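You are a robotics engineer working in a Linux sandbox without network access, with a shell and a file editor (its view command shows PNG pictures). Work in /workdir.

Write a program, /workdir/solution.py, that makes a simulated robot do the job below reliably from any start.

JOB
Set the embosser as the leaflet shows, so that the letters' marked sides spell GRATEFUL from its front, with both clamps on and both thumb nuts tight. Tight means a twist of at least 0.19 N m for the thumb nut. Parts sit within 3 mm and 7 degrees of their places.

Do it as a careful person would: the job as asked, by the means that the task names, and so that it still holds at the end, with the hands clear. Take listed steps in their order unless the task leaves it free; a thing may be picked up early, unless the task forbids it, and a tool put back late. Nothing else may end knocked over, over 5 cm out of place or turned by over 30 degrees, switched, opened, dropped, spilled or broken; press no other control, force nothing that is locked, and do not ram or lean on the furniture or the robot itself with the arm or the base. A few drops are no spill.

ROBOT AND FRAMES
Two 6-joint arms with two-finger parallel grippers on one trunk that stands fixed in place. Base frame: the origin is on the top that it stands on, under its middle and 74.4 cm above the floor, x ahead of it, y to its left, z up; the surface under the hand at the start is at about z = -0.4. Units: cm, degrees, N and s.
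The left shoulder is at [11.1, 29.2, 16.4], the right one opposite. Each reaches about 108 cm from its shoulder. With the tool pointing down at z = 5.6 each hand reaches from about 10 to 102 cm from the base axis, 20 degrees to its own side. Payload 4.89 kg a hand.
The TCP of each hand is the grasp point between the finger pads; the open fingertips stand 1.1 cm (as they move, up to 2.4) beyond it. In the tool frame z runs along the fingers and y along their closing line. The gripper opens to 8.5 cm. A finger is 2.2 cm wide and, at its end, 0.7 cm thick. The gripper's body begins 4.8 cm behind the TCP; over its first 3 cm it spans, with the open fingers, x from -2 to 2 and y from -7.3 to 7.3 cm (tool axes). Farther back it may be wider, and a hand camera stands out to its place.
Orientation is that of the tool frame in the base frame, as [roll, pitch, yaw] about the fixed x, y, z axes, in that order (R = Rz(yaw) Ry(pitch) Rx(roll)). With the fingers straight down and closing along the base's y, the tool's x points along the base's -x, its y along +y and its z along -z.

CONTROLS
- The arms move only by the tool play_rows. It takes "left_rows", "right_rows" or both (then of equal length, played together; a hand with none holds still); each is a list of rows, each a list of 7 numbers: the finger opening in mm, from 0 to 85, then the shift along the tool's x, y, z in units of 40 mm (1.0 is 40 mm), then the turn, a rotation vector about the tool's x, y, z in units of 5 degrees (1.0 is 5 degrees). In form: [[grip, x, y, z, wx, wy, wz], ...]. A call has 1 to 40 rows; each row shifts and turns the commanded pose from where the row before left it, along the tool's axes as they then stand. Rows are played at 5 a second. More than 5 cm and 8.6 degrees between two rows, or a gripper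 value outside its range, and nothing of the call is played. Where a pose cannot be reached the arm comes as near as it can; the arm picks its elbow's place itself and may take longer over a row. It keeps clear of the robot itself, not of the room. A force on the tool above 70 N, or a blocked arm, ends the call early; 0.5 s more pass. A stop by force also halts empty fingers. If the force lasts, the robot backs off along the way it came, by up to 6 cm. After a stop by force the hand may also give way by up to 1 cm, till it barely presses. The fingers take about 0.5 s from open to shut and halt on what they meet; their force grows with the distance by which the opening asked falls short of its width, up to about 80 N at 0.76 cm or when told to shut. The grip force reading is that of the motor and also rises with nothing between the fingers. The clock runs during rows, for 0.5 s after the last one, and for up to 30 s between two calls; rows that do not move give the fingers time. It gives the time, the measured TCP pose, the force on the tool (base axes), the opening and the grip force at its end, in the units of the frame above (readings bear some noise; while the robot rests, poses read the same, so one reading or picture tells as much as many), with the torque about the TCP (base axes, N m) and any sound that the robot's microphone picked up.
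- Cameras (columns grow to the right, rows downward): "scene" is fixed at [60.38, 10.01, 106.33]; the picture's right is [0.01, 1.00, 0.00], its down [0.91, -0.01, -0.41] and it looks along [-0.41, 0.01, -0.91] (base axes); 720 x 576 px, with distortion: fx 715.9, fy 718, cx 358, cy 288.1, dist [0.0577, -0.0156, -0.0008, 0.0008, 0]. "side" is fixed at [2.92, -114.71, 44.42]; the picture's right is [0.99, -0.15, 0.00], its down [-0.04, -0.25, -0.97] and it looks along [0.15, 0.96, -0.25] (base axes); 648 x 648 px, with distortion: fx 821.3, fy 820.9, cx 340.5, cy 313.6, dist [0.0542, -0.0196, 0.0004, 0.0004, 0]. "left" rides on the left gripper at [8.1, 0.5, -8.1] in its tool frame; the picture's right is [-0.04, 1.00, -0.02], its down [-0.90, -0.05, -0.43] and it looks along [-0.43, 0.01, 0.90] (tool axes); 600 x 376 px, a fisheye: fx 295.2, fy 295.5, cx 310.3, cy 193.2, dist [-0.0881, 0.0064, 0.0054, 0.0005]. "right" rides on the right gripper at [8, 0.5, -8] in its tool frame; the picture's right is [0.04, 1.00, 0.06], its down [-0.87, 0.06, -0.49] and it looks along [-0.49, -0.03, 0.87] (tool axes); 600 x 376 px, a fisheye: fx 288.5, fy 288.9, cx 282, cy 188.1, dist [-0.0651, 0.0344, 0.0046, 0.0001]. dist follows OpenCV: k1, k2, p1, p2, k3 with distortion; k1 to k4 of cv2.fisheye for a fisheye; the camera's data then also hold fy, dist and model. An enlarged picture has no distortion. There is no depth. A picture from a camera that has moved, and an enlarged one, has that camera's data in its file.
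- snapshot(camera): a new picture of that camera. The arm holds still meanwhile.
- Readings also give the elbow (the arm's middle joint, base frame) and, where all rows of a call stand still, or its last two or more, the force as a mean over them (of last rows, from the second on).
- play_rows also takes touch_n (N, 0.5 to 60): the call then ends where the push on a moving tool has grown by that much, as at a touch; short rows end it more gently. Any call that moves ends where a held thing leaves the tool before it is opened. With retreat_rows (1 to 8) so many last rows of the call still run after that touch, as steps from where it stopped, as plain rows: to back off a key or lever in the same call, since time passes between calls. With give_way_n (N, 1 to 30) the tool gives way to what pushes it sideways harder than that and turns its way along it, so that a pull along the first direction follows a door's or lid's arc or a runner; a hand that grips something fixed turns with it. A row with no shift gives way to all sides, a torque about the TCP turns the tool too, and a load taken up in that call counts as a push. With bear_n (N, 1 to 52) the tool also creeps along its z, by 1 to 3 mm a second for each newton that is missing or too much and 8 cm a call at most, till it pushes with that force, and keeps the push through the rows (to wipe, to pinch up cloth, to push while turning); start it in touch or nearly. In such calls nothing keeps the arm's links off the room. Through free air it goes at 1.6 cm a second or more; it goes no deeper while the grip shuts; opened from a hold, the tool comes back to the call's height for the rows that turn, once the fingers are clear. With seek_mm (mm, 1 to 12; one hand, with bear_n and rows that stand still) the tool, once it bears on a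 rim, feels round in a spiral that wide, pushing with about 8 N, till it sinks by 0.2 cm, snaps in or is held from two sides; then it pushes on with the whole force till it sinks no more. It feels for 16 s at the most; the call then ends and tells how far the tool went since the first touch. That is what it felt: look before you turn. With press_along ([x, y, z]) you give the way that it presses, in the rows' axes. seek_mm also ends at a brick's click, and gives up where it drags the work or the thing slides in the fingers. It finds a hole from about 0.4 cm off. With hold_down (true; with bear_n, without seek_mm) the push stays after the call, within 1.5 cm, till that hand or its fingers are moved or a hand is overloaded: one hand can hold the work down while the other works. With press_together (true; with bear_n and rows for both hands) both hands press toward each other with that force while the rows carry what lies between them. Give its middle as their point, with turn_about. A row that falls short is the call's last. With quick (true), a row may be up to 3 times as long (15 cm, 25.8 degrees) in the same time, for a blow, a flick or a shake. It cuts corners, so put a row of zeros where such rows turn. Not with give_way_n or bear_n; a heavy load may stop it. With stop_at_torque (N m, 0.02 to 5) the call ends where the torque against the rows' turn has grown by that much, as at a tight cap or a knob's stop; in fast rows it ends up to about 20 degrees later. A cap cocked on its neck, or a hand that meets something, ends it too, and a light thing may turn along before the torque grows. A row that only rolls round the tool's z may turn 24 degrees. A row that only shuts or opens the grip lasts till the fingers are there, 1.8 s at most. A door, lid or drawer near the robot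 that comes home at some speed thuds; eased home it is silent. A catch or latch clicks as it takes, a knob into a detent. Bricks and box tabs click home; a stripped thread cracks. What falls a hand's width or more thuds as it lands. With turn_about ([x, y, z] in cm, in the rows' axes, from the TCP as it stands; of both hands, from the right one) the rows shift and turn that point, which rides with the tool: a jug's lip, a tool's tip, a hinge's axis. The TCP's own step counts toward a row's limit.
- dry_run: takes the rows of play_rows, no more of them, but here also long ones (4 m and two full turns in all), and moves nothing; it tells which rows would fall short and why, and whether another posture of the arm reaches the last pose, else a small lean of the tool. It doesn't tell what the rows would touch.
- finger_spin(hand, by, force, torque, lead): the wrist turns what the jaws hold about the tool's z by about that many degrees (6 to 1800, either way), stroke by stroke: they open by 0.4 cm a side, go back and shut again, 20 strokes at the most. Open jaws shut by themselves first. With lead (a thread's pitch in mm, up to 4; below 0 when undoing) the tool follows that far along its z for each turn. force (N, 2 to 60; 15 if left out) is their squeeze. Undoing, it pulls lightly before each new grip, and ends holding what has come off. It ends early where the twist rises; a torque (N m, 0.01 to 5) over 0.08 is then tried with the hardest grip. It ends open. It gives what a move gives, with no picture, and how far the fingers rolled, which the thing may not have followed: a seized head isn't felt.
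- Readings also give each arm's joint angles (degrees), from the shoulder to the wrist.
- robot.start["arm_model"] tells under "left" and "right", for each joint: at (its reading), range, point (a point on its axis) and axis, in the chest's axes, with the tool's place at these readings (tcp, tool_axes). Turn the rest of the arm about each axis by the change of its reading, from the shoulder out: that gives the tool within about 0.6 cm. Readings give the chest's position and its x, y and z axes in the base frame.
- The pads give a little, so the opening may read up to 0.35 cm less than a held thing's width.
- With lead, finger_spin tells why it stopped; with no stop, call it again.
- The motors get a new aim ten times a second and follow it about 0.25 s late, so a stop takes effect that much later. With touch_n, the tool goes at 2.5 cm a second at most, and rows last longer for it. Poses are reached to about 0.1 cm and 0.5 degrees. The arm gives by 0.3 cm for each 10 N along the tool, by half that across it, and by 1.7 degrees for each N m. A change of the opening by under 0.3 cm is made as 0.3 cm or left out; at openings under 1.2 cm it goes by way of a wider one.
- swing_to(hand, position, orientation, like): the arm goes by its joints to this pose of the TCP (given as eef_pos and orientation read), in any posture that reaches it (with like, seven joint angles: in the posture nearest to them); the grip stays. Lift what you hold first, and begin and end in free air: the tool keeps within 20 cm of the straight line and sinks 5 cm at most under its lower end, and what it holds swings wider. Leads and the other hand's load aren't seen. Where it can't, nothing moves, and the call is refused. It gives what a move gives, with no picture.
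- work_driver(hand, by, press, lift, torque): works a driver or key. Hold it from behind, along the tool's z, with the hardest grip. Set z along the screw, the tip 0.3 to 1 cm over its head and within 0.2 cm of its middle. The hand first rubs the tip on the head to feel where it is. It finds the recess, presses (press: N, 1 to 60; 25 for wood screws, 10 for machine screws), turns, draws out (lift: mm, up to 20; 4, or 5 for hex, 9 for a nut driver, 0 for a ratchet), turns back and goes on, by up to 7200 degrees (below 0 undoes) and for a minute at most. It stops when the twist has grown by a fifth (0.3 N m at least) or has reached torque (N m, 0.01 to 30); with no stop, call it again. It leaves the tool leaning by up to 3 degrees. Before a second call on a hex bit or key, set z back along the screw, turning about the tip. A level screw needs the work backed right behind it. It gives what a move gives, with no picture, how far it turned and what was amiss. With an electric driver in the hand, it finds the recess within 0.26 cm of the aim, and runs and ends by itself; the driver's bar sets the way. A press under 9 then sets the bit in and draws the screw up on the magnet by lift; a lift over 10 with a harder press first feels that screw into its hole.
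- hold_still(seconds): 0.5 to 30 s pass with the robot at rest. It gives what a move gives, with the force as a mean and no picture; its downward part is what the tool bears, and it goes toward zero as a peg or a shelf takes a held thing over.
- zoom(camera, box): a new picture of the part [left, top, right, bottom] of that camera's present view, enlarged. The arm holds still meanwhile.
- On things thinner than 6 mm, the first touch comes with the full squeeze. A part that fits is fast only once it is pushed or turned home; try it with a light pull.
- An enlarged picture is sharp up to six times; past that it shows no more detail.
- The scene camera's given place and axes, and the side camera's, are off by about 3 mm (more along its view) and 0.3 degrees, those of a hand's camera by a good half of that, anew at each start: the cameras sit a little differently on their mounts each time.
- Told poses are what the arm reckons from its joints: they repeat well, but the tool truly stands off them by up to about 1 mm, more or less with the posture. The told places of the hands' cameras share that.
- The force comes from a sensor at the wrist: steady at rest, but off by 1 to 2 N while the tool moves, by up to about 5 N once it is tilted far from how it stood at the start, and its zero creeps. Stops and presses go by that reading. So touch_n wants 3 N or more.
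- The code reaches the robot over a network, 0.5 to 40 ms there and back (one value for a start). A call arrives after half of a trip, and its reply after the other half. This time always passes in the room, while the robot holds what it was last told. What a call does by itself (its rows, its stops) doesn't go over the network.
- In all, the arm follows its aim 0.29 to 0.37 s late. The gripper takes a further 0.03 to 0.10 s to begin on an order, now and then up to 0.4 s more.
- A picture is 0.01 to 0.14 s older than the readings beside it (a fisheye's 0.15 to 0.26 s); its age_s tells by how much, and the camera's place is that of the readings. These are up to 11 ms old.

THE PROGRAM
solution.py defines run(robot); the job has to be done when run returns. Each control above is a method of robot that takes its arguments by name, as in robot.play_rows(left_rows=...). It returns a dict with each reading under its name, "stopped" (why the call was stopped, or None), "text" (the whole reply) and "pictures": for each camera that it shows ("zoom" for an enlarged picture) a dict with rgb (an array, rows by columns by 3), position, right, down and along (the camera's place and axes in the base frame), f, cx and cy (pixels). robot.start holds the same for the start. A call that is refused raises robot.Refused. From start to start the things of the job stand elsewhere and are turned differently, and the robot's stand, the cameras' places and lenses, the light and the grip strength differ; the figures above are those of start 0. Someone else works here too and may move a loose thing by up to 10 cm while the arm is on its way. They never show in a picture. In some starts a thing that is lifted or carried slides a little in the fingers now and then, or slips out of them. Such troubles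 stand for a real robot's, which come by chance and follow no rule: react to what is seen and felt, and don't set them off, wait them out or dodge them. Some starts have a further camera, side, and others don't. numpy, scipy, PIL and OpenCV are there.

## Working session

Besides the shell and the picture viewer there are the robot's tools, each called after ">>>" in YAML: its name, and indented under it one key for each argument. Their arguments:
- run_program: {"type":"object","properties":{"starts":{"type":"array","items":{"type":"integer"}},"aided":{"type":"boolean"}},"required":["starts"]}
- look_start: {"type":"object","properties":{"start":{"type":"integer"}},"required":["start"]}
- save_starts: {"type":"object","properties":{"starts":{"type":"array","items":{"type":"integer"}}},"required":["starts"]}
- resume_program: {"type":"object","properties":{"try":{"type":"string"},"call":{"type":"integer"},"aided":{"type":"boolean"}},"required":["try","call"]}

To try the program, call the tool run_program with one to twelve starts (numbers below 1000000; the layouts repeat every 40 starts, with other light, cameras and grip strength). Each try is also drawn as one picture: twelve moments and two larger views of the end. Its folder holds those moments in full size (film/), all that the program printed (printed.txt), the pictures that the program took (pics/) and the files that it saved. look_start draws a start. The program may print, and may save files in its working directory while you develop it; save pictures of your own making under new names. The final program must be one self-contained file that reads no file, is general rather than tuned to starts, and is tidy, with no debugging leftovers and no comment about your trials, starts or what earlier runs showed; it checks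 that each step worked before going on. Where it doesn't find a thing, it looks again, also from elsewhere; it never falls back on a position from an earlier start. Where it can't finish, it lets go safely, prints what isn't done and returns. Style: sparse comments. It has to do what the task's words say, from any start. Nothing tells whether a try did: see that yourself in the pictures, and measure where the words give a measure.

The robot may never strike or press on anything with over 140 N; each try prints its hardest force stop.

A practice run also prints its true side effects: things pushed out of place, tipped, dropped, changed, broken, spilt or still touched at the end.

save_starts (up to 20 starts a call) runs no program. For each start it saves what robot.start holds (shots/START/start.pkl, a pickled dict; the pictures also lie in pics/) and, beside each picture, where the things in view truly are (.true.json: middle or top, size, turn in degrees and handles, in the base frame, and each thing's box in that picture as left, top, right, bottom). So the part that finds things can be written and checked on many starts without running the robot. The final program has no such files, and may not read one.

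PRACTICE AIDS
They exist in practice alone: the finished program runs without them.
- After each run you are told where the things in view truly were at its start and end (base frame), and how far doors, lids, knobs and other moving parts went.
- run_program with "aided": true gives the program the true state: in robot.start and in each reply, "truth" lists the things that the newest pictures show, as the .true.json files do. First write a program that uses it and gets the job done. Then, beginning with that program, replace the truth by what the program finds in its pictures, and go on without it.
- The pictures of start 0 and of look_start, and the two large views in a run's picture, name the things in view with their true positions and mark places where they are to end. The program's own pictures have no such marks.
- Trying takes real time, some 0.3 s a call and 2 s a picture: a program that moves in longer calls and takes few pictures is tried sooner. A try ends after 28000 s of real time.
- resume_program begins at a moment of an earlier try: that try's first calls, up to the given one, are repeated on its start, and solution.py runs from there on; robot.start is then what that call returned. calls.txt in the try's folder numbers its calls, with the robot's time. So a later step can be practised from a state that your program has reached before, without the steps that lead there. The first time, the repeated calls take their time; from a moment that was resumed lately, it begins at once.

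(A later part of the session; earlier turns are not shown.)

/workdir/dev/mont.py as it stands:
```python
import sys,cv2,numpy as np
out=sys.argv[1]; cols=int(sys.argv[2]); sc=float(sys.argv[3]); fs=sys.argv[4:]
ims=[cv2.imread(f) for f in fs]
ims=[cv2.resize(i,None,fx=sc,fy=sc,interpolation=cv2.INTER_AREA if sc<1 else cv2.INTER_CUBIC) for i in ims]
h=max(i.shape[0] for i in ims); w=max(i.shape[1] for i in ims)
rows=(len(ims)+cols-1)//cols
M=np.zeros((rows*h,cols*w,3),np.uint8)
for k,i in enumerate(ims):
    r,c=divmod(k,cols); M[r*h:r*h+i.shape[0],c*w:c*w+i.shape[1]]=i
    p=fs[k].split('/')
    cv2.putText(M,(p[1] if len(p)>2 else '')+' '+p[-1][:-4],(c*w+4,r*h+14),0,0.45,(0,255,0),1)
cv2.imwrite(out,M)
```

View /workdir/view/a.png

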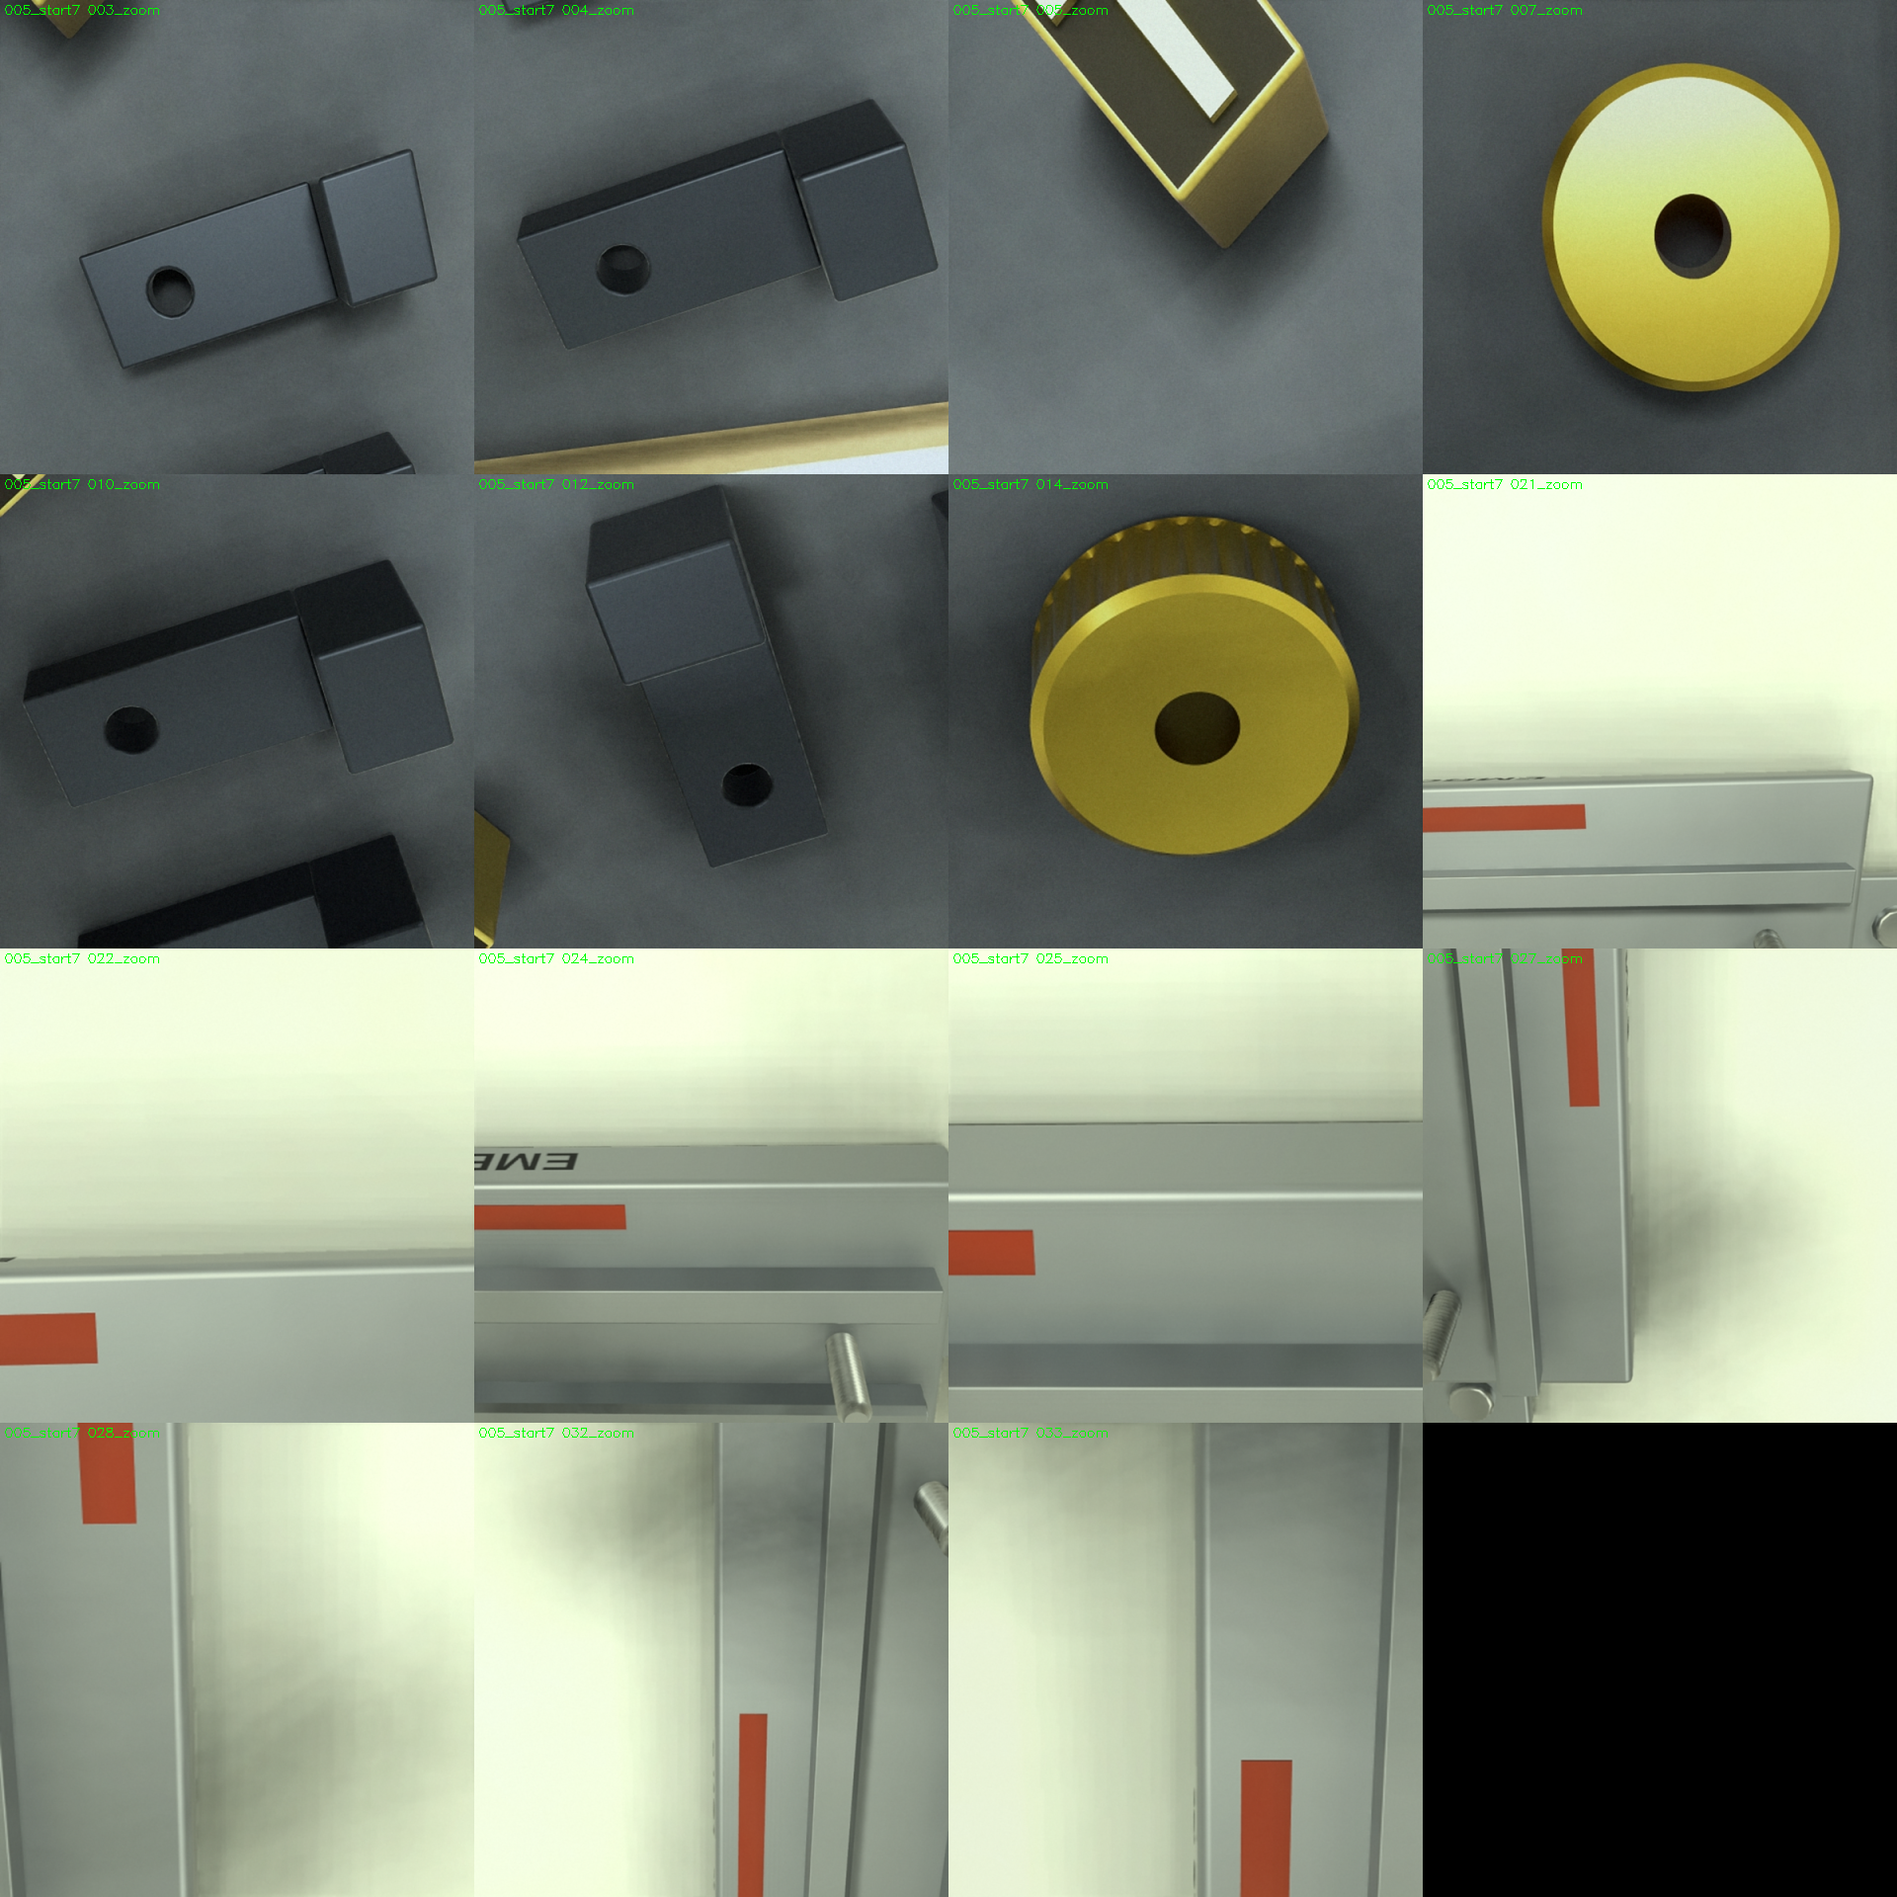

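```bash
cd /workdir; mkdir -p src; cat > src/10_geom.py <<'E'
"""Sets the embosser: clamp, G R A T E F U L, clamp, two thumb nuts. Units are cm and degrees."""
import itertools
from dataclasses import dataclass, field

import cv2
import numpy as np
from scipy import ndimage
from scipy.spatial.transform import Rotation

UP = np.array([0.0, 0.0, 1.0])


class Trouble(Exception):
    """A step did not work out."""


# ---------------------------------------------------------------- geometry

def unit(v):
    return v / (np.linalg.norm(v, axis=-1, keepdims=True) + 1e-12)


def wrap(angle):
    return (angle + 180.0) % 360.0 - 180.0


def heading(v):
    return np.degrees(np.arctan2(v[1], v[0]))


def toward(angle):
    return np.array([np.cos(np.radians(angle)), np.sin(np.radians(angle)), 0.0])


def frame(axes, origin):
    pose = np.eye(4)
    pose[:3, :3], pose[:3, 3] = axes, origin
    return pose


def shift(x=0.0, y=0.0, z=0.0):
    return frame(np.eye(3), [x, y, z])


def turn(x=0.0, y=0.0, z=0.0):
    return frame(cv2.Rodrigues(np.radians([float(x), float(y), float(z)]))[0], 0.0)


def invert(pose):
    return frame(pose[:3, :3].T, -pose[:3, :3].T @ pose[:3, 3])


def apply(pose, points):
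    return np.asarray(points, float) @ pose[:3, :3].T + pose[:3, 3]


def turn_of(pose):
    return Rotation.from_matrix(pose[:3, :3]).as_rotvec(degrees=True)


def tilt_of(pose):
    return np.degrees(np.arccos(np.clip(pose[2, 2], -1, 1)))


def level_gap(a, b):
    return float(np.hypot(a[0] - b[0], a[1] - b[1]))


def pointing_down(position, yaw, lean=0.0):
    """Tool pose with the camera toward yaw; a positive lean tips the wrist away from that side."""
    return shift(*position) @ turn(z=yaw) @ turn(x=180) @ turn(y=lean)
E
cat > src/20_view.py <<'E'


# ---------------------------------------------------------------- pictures

class View:
    """A picture with its camera; `fix` corrects the told camera pose."""

    def __init__(self, picture, fix=None):
        self.data = picture
        self.rgb = np.ascontiguousarray(picture["rgb"], np.uint8)
        axes = np.stack([picture[k] for k in ("right", "down", "along")], 1)
        self.told = frame(Rotation.from_matrix(axes).as_matrix(), picture["position"])
        self.pose = self.told if fix is None else self.told @ fix
        self.focal = picture["f"]
        self.size = np.array(self.rgb.shape[1::-1])
        self.smoothed = {}

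    @property
    def eye(self):
        return self.pose[:3, 3]

    def project(self, points, pose=None):
        local = apply(invert(self.pose if pose is None else pose), points)
        x, y, z = local[..., 0], local[..., 1], local[..., 2]
        k = self.data.get("dist")
        if self.data.get("model") == "fisheye":
            r = np.hypot(x, y) + 1e-9
            t = np.arctan2(r, z)
            gain = t * np.polyval([k[3], k[2], k[1], k[0], 1.0], np.minimum(t * t, 1.5)) / r
            a, b = x * gain, y * gain
        else:
            a, b = x / np.maximum(z, 0.01), y / np.maximum(z, 0.01)
            if k is not None:
                r2 = np.minimum(a * a + b * b, 1.0)
                gain = np.polyval([k[4], k[1], k[0], 1.0], r2)
                a, b = (a * gain + 2 * k[2] * a * b + k[3] * (r2 + 2 * a * a),
                        b * gain + 2 * k[3] * a * b + k[2] * (r2 + 2 * b * b))
        return np.stack([self.focal * a + self.data["cx"],
                         self.data.get("fy", self.focal) * b + self.data["cy"]], -1)

    def inside(self, pixels, margin=0.0):
        return np.all((pixels >= margin) & (pixels <= self.size - 1 - margin), -1)

    def pixels_per_cm(self, point):
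        return self.focal / max(apply(invert(self.pose), point)[2], 1.0)

    def tone(self, blur):
        """Smoothed log intensities, in which edges count alike on dark and on bright things."""
        blur = round(2 * blur) / 2
        if blur not in self.smoothed:
            soft = cv2.GaussianBlur(self.rgb.astype(np.float32), (0, 0), blur)
            self.smoothed[blur] = np.log(soft + 25.0)
        return self.smoothed[blur]

    def colours(self, points):
        """The colours seen at a grid of points, and which of the points are in the picture."""
        pixels = self.project(points)
        return sample(self.rgb, pixels).astype(np.float32), self.inside(pixels)


def sample(image, pixels):
    pixels = np.clip(pixels, -1e4, 1e4).astype(np.float32)
    return cv2.remap(image, pixels[..., 0], pixels[..., 1], cv2.INTER_LINEAR,
                     borderMode=cv2.BORDER_REPLICATE)


def level_grid(centre, half_x, half_y, step):
    """Points of a level plane; the first index runs along x, the second along y."""
    nx, ny = int(round(half_x / step)), int(round(half_y / step))
    x, y = np.meshgrid(np.arange(-nx, nx + 1) * step, np.arange(-ny, ny + 1) * step, indexing="ij")
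    return np.stack([x, y, np.zeros_like(x)], -1) + np.asarray(centre, float)
E
cat > src/50_arm.py <<'E'


# ---------------------------------------------------------------- arms

class Arm:
    """One arm with its gripper and hand camera."""

    FOLD_LIMIT = 15.9   # least distance from shoulder to wrist
    SPIN_LIMIT = 168.0
    HIGH = 38.0         # above everything on the bench

    def __init__(self, robot, side):
        self.robot, self.side = robot, side
        self.mirror = 1.0 if side == "left" else -1.0
        start = robot.start
        model = start["arm_model"][side]
        joints = np.array(model["point"]) + start["chest position"]
        axes = np.array(model["axis"])
        self.base = joints[0]
        self.upper = np.linalg.norm(np.cross(joints[3] - joints[1], axes[1]))
        self.fore = np.linalg.norm(np.cross(joints[4] - joints[3], axes[1]))
        self.offset = (joints[5] - joints[0]) @ axes[1]
        self.knuckle = abs((joints[6] - joints[5]) @ axes[5])
        self.length = abs((np.array(model["tcp"]) - model["point"][5]) @ axes[6])
        self.read(start)
        self.opening = min(self.width, 8.5)
        self.lens = View(start["pictures"][side])
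        self.mount = invert(self.pose) @ self.lens.told
        self.fix = np.eye(4)
        self.parked = False

    def read(self, reply):
        def value(name):
            return reply[f"{self.side}_{name}"]
        axes = Rotation.from_euler("xyz", value("orientation"), degrees=True).as_matrix()
        self.pose = frame(axes, value("eef_pos"))
        self.force = np.array(value("ft_force"))
        self.torque = np.array(value("ft_torque"))
        self.width = value("gripper_width")
        self.reply = reply
        return reply

    # kinematics

    def posture(self, position, axis):
        """The arm's plane (along, across), its second wrist axis and the wrist's place from the shoulder."""
        hub = position - self.length * axis - self.base
        radius = max(np.hypot(hub[0], hub[1]), abs(self.offset) + 0.01)
        along = toward(heading(hub) - np.degrees(np.arcsin(self.offset / radius)))
        across = np.cross(UP, along)
        knuckle = unit(np.cross(axis, across))
        return along, across, knuckle, hub - self.knuckle * knuckle - self.offset * across

    def spin_of(self, pose):
        knuckle = self.posture(pose[:3, 3], pose[:3, 2])[2]
        return self.mirror * heading(-knuckle @ pose[:3, :2])

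    def pose_from(self, position, axis, spin):
        knuckle = self.posture(position, axis)[2]
        axes = np.stack([-knuckle, np.cross(knuckle, axis), axis], 1)
        return frame(axes, position) @ turn(z=-self.mirror * spin)

    def fold_room(self, position, axis):
        along, _, _, wrist = self.posture(position, axis)
        return min(np.linalg.norm(wrist) - self.FOLD_LIMIT, wrist @ along - 3.0)

    def reach_room(self, pose):
        """How far the pose lies inside the arm's range; negative if outside."""
        wrist = self.posture(pose[:3, 3], pose[:3, 2])[3]
        return min(self.fold_room(pose[:3, 3], pose[:3, 2]),
                   self.upper + self.fore - 1.0 - np.linalg.norm(wrist),
                   (self.SPIN_LIMIT - abs(self.spin_of(pose))) / 3)

    # paths

    def path(self, start, goal, step=4.0):
        """Poses along a straight line, bent round the arm's base and within the wrist's range."""
        spins = self.spin_of(start), self.spin_of(goal)

        def pose_at(t):
            position = (1 - t) * start[:3, 3] + t * goal[:3, 3]
            axis = unit((1 - t) * start[:3, 2] + t * goal[:3, 2])
            while self.fold_room(position, axis) < -0.2:
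                position = position + 0.2 * toward(heading(position - self.length * axis - self.base))
            return self.pose_from(position, axis, (1 - t) * spins[0] + t * spins[1])

        count = int(max(np.linalg.norm(goal[:3, 3] - start[:3, 3]) / step, abs(spins[1] - spins[0]) / 7)) + 1
        return [pose_at(i / count) for i in range(1, count)] + [goal]

    def route(self, goals, step=4.0, start=None):
        poses = [self.pose if start is None else start]
        for goal in goals:
            poses += self.path(poses[-1], goal, step)
        return poses[1:]

    def rows(self, poses, longest=4.8, widest=8.2):
        rows, here = [], self.pose
        for pose in poses:
            change = invert(here) @ pose
            swing = turn_of(change)
            count = int(max(np.linalg.norm(change[:3, 3]) / longest, np.linalg.norm(swing) / widest)) + 1
            for i in range(count):
                step = turn(*(-swing * i / count))[:3, :3] @ change[:3, 3] / count
                rows.append([10.0 * self.opening, *(step / 4).tolist(), *(swing / count / 5).tolist()])
            here = pose
        return rows

    def still(self, count):
        return [[10.0 * self.opening, 0, 0, 0, 0, 0, 0]] * count

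    # moves

    def play(self, rows, **options):
        for i in range(0, len(rows), 40):
            reply = self.read(self.robot.play_rows(**{f"{self.side}_rows": rows[i:i + 40]}, **options))
            if reply["stopped"]:
                return reply["stopped"]
        return None

    def move(self, *goals, step=4.0):
        stopped = self.play(self.rows(self.route(goals, step)) + self.still(3))
        miss = np.linalg.norm(self.pose[:3, 3] - goals[-1][:3, 3])
        if stopped or miss > 0.7:
            raise Trouble(f"the {self.side} arm did not get there: {stopped or 'out of reach'}")

    def settle(self, goal):
        """Takes out the small error that a move leaves."""
        for _ in range(3):
            error = invert(self.pose) @ goal
            if np.linalg.norm(error[:3, 3]) < 0.025 and np.linalg.norm(turn_of(error)) < 0.2:
                break
            self.play(self.rows([goal]) + self.still(2))

    def grip(self, opening):
        self.opening = float(np.clip(opening, 0.0, 8.5))
        self.play(self.still(4))

    def arc(self, bearing, radius, spin):
        """Swings round the arm's base, high above the bench."""
        here = self.pose[:3, 3] - self.base
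        first = 60 * self.mirror + wrap(heading(here) - 60 * self.mirror)
        begin = np.array([first, max(np.hypot(*here[:2]), 30.0), self.spin_of(self.pose)])
        goals = []
        for t in np.linspace(0, 1, int(abs(bearing - first) / 15) + 2):
            b, r, s = (1 - t) * begin + t * np.array([bearing, radius, spin])
            goals.append(self.pose_from(self.base * [1, 1, 0] + r * toward(b) + self.HIGH * UP, -UP, s))
        self.move(*goals, step=4.7)

    def park(self):
        if not self.parked:
            self.arc(125.0 * self.mirror, 48.0, 0.0)
            self.parked = True

    def come_to(self, pose):
        """Brings a parked arm back to high above the pose."""
        if self.parked:
            self.parked = False
            there = pose[:3, 3] - self.base
            self.arc(heading(there), np.clip(np.hypot(*there[:2]), 32.0, 50.0), self.spin_of(pose))

    # camera

    def snapshot(self):
        return View(self.robot.snapshot(camera=self.side)["pictures"][self.side], self.fix)

    def zoom(self, point, radius):
        camera = self.pose @ self.mount @ self.fix
        return zoom_on(self.robot, self.side, self.lens, camera, point, radius, self.fix)


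def zoom_on(robot, name, lens, camera, point, radius, fix=None):
    """An enlarged picture of a ball round the point."""
    middle = lens.project(point, camera)
    half = np.clip(lens.focal * np.arctan(radius / np.linalg.norm(camera[:3, 3] - point)), 40, min(lens.size) / 2)
    middle = np.clip(middle, half, lens.size - half)
    box = [int(round(v)) for v in (*(middle - half), *(middle + half))]
    return View(robot.zoom(camera=name, box=box)["pictures"]["zoom"], fix)
E
cat src/10_geom.py src/20_view.py src/50_arm.py > solution.py; cat >> solution.py <<'E'
def show(A,g,tag=''):
    e=invert(g)@A.pose
    print(tag,'err',np.round(A.pose[:3,3]-g[:3,3],3),np.round(turn_of(e),2),'F',A.force,'w',A.width,'spin',round(A.spin_of(A.pose),1),A.reply[A.side+'_joint angles'],A.reply['time'],A.reply['stopped'])
def run(robot):
    L=Arm(robot,'left'); R=Arm(robot,'right')
    print(L.upper,L.fore,L.offset,R.offset,L.knuckle,L.length)
    L.park(); R.park(); show(L,L.pose); show(R,R.pose)
    robot.snapshot(camera='scene'); robot.snapshot(camera='side')
    rail=shift(33.7,0,1.0)@turn(z=-89.3)
    for A in (L,R):
        g=pointing_down([33,0,12],180); A.come_to(g); A.move(g); show(A,g)
        for yaw in (180,90):
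          for P in ([3,0,5],[11,5,3.3],[11,0,3.3],[14,0,3.3],[3,12,3.3]):
            r=robot.dry_run(**{A.side+'_rows':A.rows([pointing_down(np.add(P,[0,0,20]),yaw),pointing_down(P,yaw)],10,30)}); print(P,yaw,r['text'][:130])
        for x,yaw,lean,h in ((-10,-90,0,7),(-10,90,0,7),(-10,180,0,7),(10,90,0,7),(10,-90,0,7),(10,180,0,7),(10,180,25,7),(10,180,-20,9),(0,180,0,16)):
            P=apply(rail,[x,0,0.5]); g=pointing_down(P,yaw,lean)@shift(z=-h)
            if A.reach_room(g)<0: continue
            A.move(g); show(A,g,'move'); A.settle(g); show(A,g,'settle')
            A.zoom(P,5 if x else 16)
        g=pointing_down([22,3,4],180); A.move(shift(z=8)@g); A.grip(1.9); A.move(g); A.settle(g); show(A,g,'base')
        for i in range(3): A.play(A.still(2)); show(A,g,'still')
        for i in range(4): A.play([[19,0.005,0,0,0,0,0]]+A.still(2)); show(A,g,'x+.02')
        for i in range(4): A.play([[19,-0.005,0,0,0,0,0]]+A.still(2)); show(A,g,'x-.02')
        for st in (0.5,0.2,0.08):
            A.play([[19,0,0,st/4,0,0,0]]*int(3/st),touch_n=3); show(A,g,f'touch {st}')
            A.play(A.still(3)); show(A,g,'still')
            A.move(g); show(A,g,'back')
        print(A.reply['text'][-300:])
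        A.park()
E
```

```text
(no output)
```

>>> run_program:
  starts: [7]

```text
start 7: the program ran to its end; ended at 284 s after 176 calls; force stops 0; side effects: none; picture: runs/006_start7/film.png
truly, at the start (base frame, cm): letter g stamp middle [24.5, 29.9, 1.4], turned -84.0 degrees; letter r stamp middle [27.2, 33.2, 1.4], turned 38.0 degrees; letter a stamp middle [20.1, 33.4, 1.4], turned 157.0 degrees; letter t stamp middle [23.7, -27.4, 1.3], turned -53.0 degrees; letter e stamp middle [36.1, 34.7, 1.4], turned 41.0 degrees; letter f stamp middle [27.6, 27.6, 1.4], turned -89.0 degrees; letter u stamp middle [31.9, 36.3, 1.4], turned 17.0 degrees; letter l stamp middle [27.7, 41.2, 1.4], turned -3.0 degrees; end clamp middle [28.4, -24.9, 1.1], turned 103.0 degrees; end clamp middle [33.3, -24.9, 1.1], turned 104.0 degrees; thumb nut middle [23.1, -19.2, 0.6], turned 142.0 degrees; thumb nut middle [22.8, -32.1, 0.6], turned -165.0 degrees; leaflet middle [58.1, -3.5, 12.6], turned -86.0 degrees; bead jar middle [64.0, -37.2, 4.6], turned 150.0 degrees; letter p stamp middle [31.8, 30.5, 1.3], turned -135.0 degrees; clamp tray middle [28.5, -25.8, 0.0], turned -88.0 degrees
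truly, at the end (base frame, cm): letter g stamp middle [24.5, 29.9, 1.4], turned -84.0 degrees; letter r stamp middle [27.2, 33.2, 1.4], turned 38.0 degrees; letter a stamp middle [20.1, 33.4, 1.4], turned 157.0 degrees; letter t stamp middle [23.7, -27.4, 1.3], turned -53.0 degrees; letter e stamp middle [36.1, 34.7, 1.4], turned 41.0 degrees; letter f stamp middle [27.6, 27.6, 1.4], turned -89.0 degrees; letter u stamp middle [31.9, 36.3, 1.4], turned 17.0 degrees; letter l stamp middle [27.7, 41.2, 1.4], turned -3.0 degrees; end clamp middle [28.4, -24.9, 1.1], turned 103.0 degrees; end clamp middle [33.3, -24.9, 1.1], turned 104.0 degrees; thumb nut middle [23.1, -19.2, 0.6], turned 142.0 degrees; thumb nut middle [22.8, -32.1, 0.6], turned -165.0 degrees
1] w 1.91 spin 53.9 [54.1, 13.6, 0.0, 125.0, 138.6, 90.0, 54.0] 249.3 None
x-.02 err [0.   0.03 0.05] [ 0.   0.1 -0.2] F [-0.6 -0.7 -0.1] w 1.91 spin 53.9 [54.1, 13.6, 0.0, 125.0, 138.6, 90.0, 54.0] 250.6 None
x-.02 err [0.   0.03 0.05] [ 0.1  0.1 -0.2] F [-0.4 -0.8  0. ] w 1.91 spin 53.9 [54.1, 13.6, 0.0, 125.0, 138.6, 90.0, 54.0] 251.8 None
x-.02 err [0.   0.03 0.05] [ 0.1  0.1 -0.2] F [-0.4 -0.9 -0.2] w 1.91 spin 53.9 [54.1, 13.6, 0.0, 125.0, 138.6, 90.0, 54.0] 253.0 None
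touch 0.5 err [ 0.03  0.05 -2.13] [ 0.1  0.1 -0.2] F [-0.7 -0.9  1.9] w 1.91 spin 53.9 [54.2, 16.4, 0.0, 126.0, 142.4, 90.0, 54.0] 254.8 stopped in row 6 (right hand): the force on the tool changed by as much as was asked; the commanded pose now lies on the row's line, as far along as the tool got
still err [ 0.03  0.05 -2.13] [ 0.1  0.1 -0.2] F [-0.6 -0.7  1.4] w 1.91 spin 53.9 [54.2, 16.4, 0.0, 126.0, 142.4, 90.0, 54.0] 256.0 None
back err [-0.02 -0.02 -0.03] [-0.1 -0.   0.2] F [-0.6 -0.7 -0.6] w 1.91 spin 54.3 [54.1, 13.6, 0.0, 125.3, 138.9, 90.0, 54.3] 257.4 None
touch 0.2 err [ 0.    0.   -2.12] [0.  0.  0.2] F [-1.1 -0.6  1.3] w 1.91 spin 54.3 [54.1, 16.4, 0.0, 126.1, 142.5, 90.0, 54.4] 260.5 stopped in row 13 (right hand): the force on the tool changed by as much as was asked; the commanded pose now lies on the row's line, as far along as the tool got
still err [ 0.    0.   -2.11] [-0.1 -0.   0.2] F [-0.8 -0.5  0.9] w 1.91 spin 54.3 [54.1, 16.4, 0.0, 126.2, 142.6, 90.0, 54.4] 261.8 None
back err [-0.04 -0.04 -0.04] [-0.1 -0.   0.2] F [-0.3 -0.6 -0.5] w 1.91 spin 54.3 [54.1, 13.6, 0.0, 125.3, 139.0, 90.0, 54.4] 263.2 None
touch 0.08 err [ 0.02 -0.02 -2.11] [0.  0.  0.2] F [ 0.1 -0.3  0.4] w 1.91 spin 54.3 [54.1, 16.3, 0.0, 126.2, 142.6, 90.0, 54.3] 269.5 stopped in row 29 (right hand): the force on the tool changed by as much as was asked; the commanded pose now lies on the row's line, as far along as the tool got
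still err [ 0.01 -0.02 -2.11] [-0.1 -0.   0.2] F [-0.2  0.   0.3] w 1.91 spin 54.3 [54.1, 16.3, 0.0, 126.2, 142.6, 90.0, 54.3] 270.7 None
back err [-0.02 -0.07 -0.01] [-0.2 -0.1 -0.3] F [-0.5  0.  -0.5] w 1.91 spin 53.8 [54.1, 13.6, 0.0, 125.4, 139.2, 90.0, 53.8] 272.2 None
r_width: 1.91
right_finger_force: 0.0
right_joint angles: [54.1, 13.6, 0.0, 125.4, 139.2, 90.0, 53.8]
right_elbow: [11.3, -33.49, 57.71]
right joints allow a turn about the tool's z of: [120.0, -230.0]
chest position: [-0.0, -0.0, 16.4]
chest axes: [[1.0, 0.0, 0.0], [0.0, 1.0, 0.0], [0.0, 0.0, 1.0]]
```

```bash
cd /workdir; d=$(ls -d runs/*|tail -1); echo $d; head -54 $d/printed.txt | cut -c1-230; python3 dev/mont.py view/a.png 5 0.6 $(ls $d/pics/*.png | tail -n +5)
```

```text
runs/006_start7
42.50286954113443 39.19755524784873 -13.398651999999998 13.402416 9.992926 24.196820999999996
 err [0. 0. 0.] [0. 0. 0.] F [-0.4  0.1  0.2] w 8.51 spin -0.0 [-141.3, -4.1, 0.0, 89.1, 85.0, 90.0, -0.1] 7.5 None
 err [0. 0. 0.] [0. 0. 0.] F [ 0.1 -0.1 -0.1] w 8.51 spin -0.4 [-141.4, -4.0, 0.0, 89.0, 85.0, 89.8, -0.4] 16.1 None
 err [-0.04 -0.09  0.03] [ 0.1  0.1 -0. ] F [-0.1  0.2  0.5] w 8.51 spin 41.7 [41.7, 7.9, 0.0, 116.7, 124.6, 89.8, 41.7] 28.8 None
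[3, 0, 5] 180 left hand would fall short: row 4, 5, 6, 7 (row 4: the arm would meet the robot's body; short by 3.1 cm and 0.0 degrees; no clear 
[11, 5, 3.3] 180 every row is in reach
[11, 0, 3.3] 180 every row is in reach
[14, 0, 3.3] 180 every row is in reach
[3, 12, 3.3] 180 every row is in reach
[3, 0, 5] 90 left hand would fall short: row 4, 5, 6, 7 (row 4: the arm would meet the robot's body; short by 2.3 cm and 6.0 degrees; no clear 
[11, 5, 3.3] 90 every row is in reach
[11, 0, 3.3] 90 every row is in reach
[14, 0, 3.3] 90 every row is in reach
[3, 12, 3.3] 90 every row is in reach
move err [ 0.082 -0.099 -0.02 ] [-0.1  0.2  0.2] F [-0.2  0.   0.5] w 8.51 spin 120.5 [30.7, 1.3, 0.0, 130.6, 132.0, 89.8, 120.5] 32.5 None
settle err [-0.038  0.051  0.05 ] [-0.1  0.2 -0.3] F [-0.4  0.1  0.4] w 8.51 spin 120.9 [30.6, 1.0, 0.0, 130.8, 131.9, 89.8, 120.9] 36.3 None
move err [-0.018  0.011  0.02 ] [ 0.   0.4 -0.3] F [0.  0.5 0.1] w 8.51 spin -58.7 [30.9, 1.3, 0.0, 130.5, 131.6, 90.3, -58.8] 42.8 None
settle err [ 0.082 -0.019  0.01 ] [ 0.   0.4 -0.3] F [0.  0.5 0.2] w 8.51 spin -58.8 [30.9, 1.4, 0.0, 130.4, 131.6, 90.3, -58.8] 46.4 None
move err [-0.008 -0.009 -0.04 ] [ 0.1 -0.2  0.1] F [-0.2  0.3  0.7] w 8.51 spin 30.7 [30.8, 1.1, 0.0, 130.9, 132.3, 90.0, 30.7] 50.3 None
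settle err [-0.038 -0.009 -0.04 ] [ 0.1 -0.2 -0.4] F [-0.2  0.4  0.5] w 8.51 spin 31.2 [30.8, 1.1, 0.0, 130.9, 132.3, 90.0, 31.1] 54.0 None
move err [-0.042 -0.001 -0.06 ] [0.  0.2 0. ] F [-0.2  0.7  0.1] w 8.51 spin -41.2 [48.8, 21.9, 0.0, 104.3, 126.1, 90.1, -41.1] 58.4 None
settle err [-0.062  0.069  0.07 ] [ 0.   0.2 -0.2] F [0.1 0.1 0.3] w 8.51 spin -41.0 [48.7, 21.7, 0.0, 104.4, 126.0, 90.1, -41.1] 62.1 None
move err [-0.022  0.039 -0.04 ] [-0.2  0.4 -0.1] F [-0.5  0.3  0.5] w 8.51 spin 138.6 [48.5, 21.7, 0.0, 104.7, 126.5, 89.6, 138.6] 68.5 None
settle err [-0.002  0.009  0.01 ] [-0.2 -0.1 -0.1] F [0.2 0.5 0.5] w 8.51 spin 138.8 [48.7, 21.9, 0.0, 104.2, 125.9, 89.9, 138.8] 72.2 None
move err [-0.022  0.009 -0.03 ] [0.1 0.1 0.3] F [-0.3  0.1  0.5] w 8.51 spin 48.4 [48.7, 21.8, 0.0, 104.5, 126.3, 89.9, 48.3] 76.1 None
settle err [ 0.038 -0.051 -0.04 ] [ 0.1  0.1 -0.2] F [-0.5  0.4  0.3] w 8.51 spin 48.9 [48.7, 21.9, 0.0, 104.3, 126.3, 89.9, 48.8] 79.8 None
move err [-0.01   0.089  0.076] [0.12 0.   0.18] F [ 0.5  1.1 -0.7] w 8.51 spin 37.1 [40.0, 30.5, 0.0, 89.9, 100.8, 74.2, 37.1] 81.8 None
settle err [ 0.09   0.059 -0.044] [0.12 0.   0.18] F [0.6 1.1 0. ] w 8.51 spin 37.0 [40.0, 30.6, 0.0, 89.9, 100.9, 74.2, 37.0] 85.5 None
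move err [-0.054 -0.011 -0.017] [ 0.1 -0.2  0. ] F [-0.7 -0.7  1.1] w 8.51 spin 56.6 [58.3, 18.7, 0.0, 112.7, 142.4, 107.0, 56.6] 87.9 None
settle err [-0.054  0.079 -0.027] [ 0.1 -0.1  0. ] F [-0.6 -1.   0.9] w 8.51 spin 56.6 [58.2, 18.6, 0.0, 112.9, 142.5, 107.0, 56.6] 91.6 None
move err [ 0.07 -0.01 -0.08] [ 0.1  0.2 -0.2] F [-0.6 -0.4  0.3] w 8.51 spin 41.2 [41.0, 4.4, 0.0, 111.5, 115.9, 89.8, 41.2] 93.7 None
settle err [-0.06  0.02 -0.05] [ 0.1  0.2 -0.2] F [-0.4  0.1  0.6] w 8.51 spin 41.3 [41.1, 4.3, 0.0, 111.6, 115.9, 89.8, 41.2] 97.3 None
base err [ 0.08  0.02 -0.02] [ 0.   0.2 -0.2] F [-0.4  0.9  0.8] w 1.85 spin 49.2 [49.0, 7.1, 0.0, 133.7, 140.6, 89.9, 49.2] 106.7 None
still err [ 0.08  0.02 -0.02] [ 0.   0.2 -0.2] F [-0.3  0.7  1. ] w 1.85 spin 49.2 [49.0, 7.1, 0.0, 133.7, 140.6, 89.9, 49.2] 107.8 None
still err [ 0.08  0.02 -0.02] [ 0.   0.2 -0.2] F [-0.2  0.7  0.6] w 1.85 spin 49.2 [49.0, 7.1, 0.0, 133.7, 140.6, 89.9, 49.2] 108.8 None
still err [ 0.08  0.02 -0.02] [ 0.   0.2 -0.2] F [0.  0.6 0.8] w 1.85 spin 49.2 [49.0, 7.1, 0.0, 133.7, 140.6, 89.9, 49.2] 109.8 None
x+.02 err [ 0.08  0.02 -0.02] [ 0.   0.2 -0.2] F [-0.2  0.6  0.9] w 1.85 spin 49.2 [49.0, 7.1, 0.0, 133.7, 140.6, 89.9, 49.2] 111.0 None
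x+.02 err [-0.03  0.04 -0.02] [ 0.   0.2 -0.2] F [0.2 0.4 0.2] w 1.85 spin 49.3 [49.1, 7.0, 0.0, 133.8, 140.6, 89.9, 49.3] 112.2 None
x+.02 err [-0.03  0.04 -0.02] [ 0.   0.2 -0.2] F [0.1 0.3 0.5] w 1.85 spin 49.3 [49.1, 7.0, 0.0, 133.8, 140.6, 89.9, 49.3] 113.5 None
x+.02 err [-0.03  0.04 -0.02] [ 0.   0.2 -0.2] F [0.1 0.4 1. ] w 1.85 spin 49.3 [49.1, 7.0, 0.0, 133.8, 140.6, 89.9, 49.3] 114.7 None
x-.02 err [-0.03  0.04 -0.02] [ 0.   0.2 -0.2] F [-0.1  0.2  0.7] w 1.85 spin 49.3 [49.1, 7.0, 0.0, 133.8, 140.6, 89.9, 49.3] 115.9 None
x-.02 err [-0.03  0.04 -0.02] [ 0.   0.2 -0.2] F [0.  0.1 0.4] w 1.85 spin 49.3 [49.1, 7.0, 0.0, 133.8, 140.6, 89.9, 49.3] 117.2 None
x-.02 err [-0.03  0.04 -0.02] [ 0.   0.2 -0.2] F [0.  0.  0.3] w 1.85 spin 49.3 [49.1, 7.0, 0.0, 133.8, 140.6, 89.9, 49.3] 118.4 None
x-.02 err [-0.03  0.04 -0.02] [ 0.   0.2 -0.2] F [0.1 0.3 0.7] w 1.85 spin 49.3 [49.1, 7.0, 0.0, 133.8, 140.6, 89.9, 49.3] 119.6 None
touch 0.5 err [ 0.04  0.01 -2.07] [ 0.   0.2 -0.2] F [-0.5  0.3  1.7] w 1.85 spin 49.2 [49.0, 10.1, 0.0, 134.8, 144.7, 89.9, 49.2] 121.4 stopped in row 6 (left hand): the force on the tool changed by as much as was asked; the comm
still err [ 0.04  0.01 -2.07] [ 0.   0.2 -0.2] F [-0.1  0.4  1.1] w 1.85 spin 49.2 [49.0, 10.1, 0.0, 134.7, 144.7, 89.9, 49.3] 122.6 None
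back err [0.01 0.04 0.  ] [-0.1  0.2  0.3] F [-0.3  0.6  0.1] w 1.85 spin 48.8 [49.0, 7.0, 0.0, 133.7, 140.5, 89.9, 48.8] 124.0 None
touch 0.2 err [ 0.01  0.01 -2.05] [-0.1  0.2  0.3] F [-0.2  0.4  1.5] w 1.85 spin 48.8 [49.1, 10.1, 0.0, 134.8, 144.6, 89.9, 48.8] 127.1 stopped in row 13 (left hand): the force on the tool changed by as much as was asked; the com
still err [ 0.01  0.01 -2.05] [-0.1  0.2  0.3] F [-0.2  0.1  1.2] w 1.85 spin 48.8 [49.1, 10.1, 0.0, 134.8, 144.6, 89.9, 48.8] 128.3 None
back err [-0.02  0.04  0.02] [-0.  -0.3 -0.2] F [-0.4  0.6  0.1] w 1.85 spin 49.5 [49.3, 6.9, 0.0, 133.9, 141.0, 90.2, 49.5] 129.7 None
touch 0.08 err [-0.03  0.04 -2.05] [-0.  -0.2 -0.2] F [-0.4  0.6  1.1] w 1.85 spin 49.4 [49.3, 10.0, 0.0, 135.0, 145.2, 90.2, 49.5] 136.0 stopped in row 29 (left hand): the force on the tool changed by as much as was asked; the co
still err [-0.03  0.04 -2.04] [-0.  -0.3 -0.2] F [0.  0.  0.9] w 1.85 spin 49.5 [49.3, 10.0, 0.0, 135.0, 145.2, 90.2, 49.5] 137.2 None
back err [-0.02 -0.05  0.04] [-0.   0.2  0.3] F [-0.3  0.2 -0.2] w 1.85 spin 48.8 [49.1, 7.0, 0.0, 133.7, 140.6, 89.9, 48.8] 138.7 None
per_width: 8.51
```

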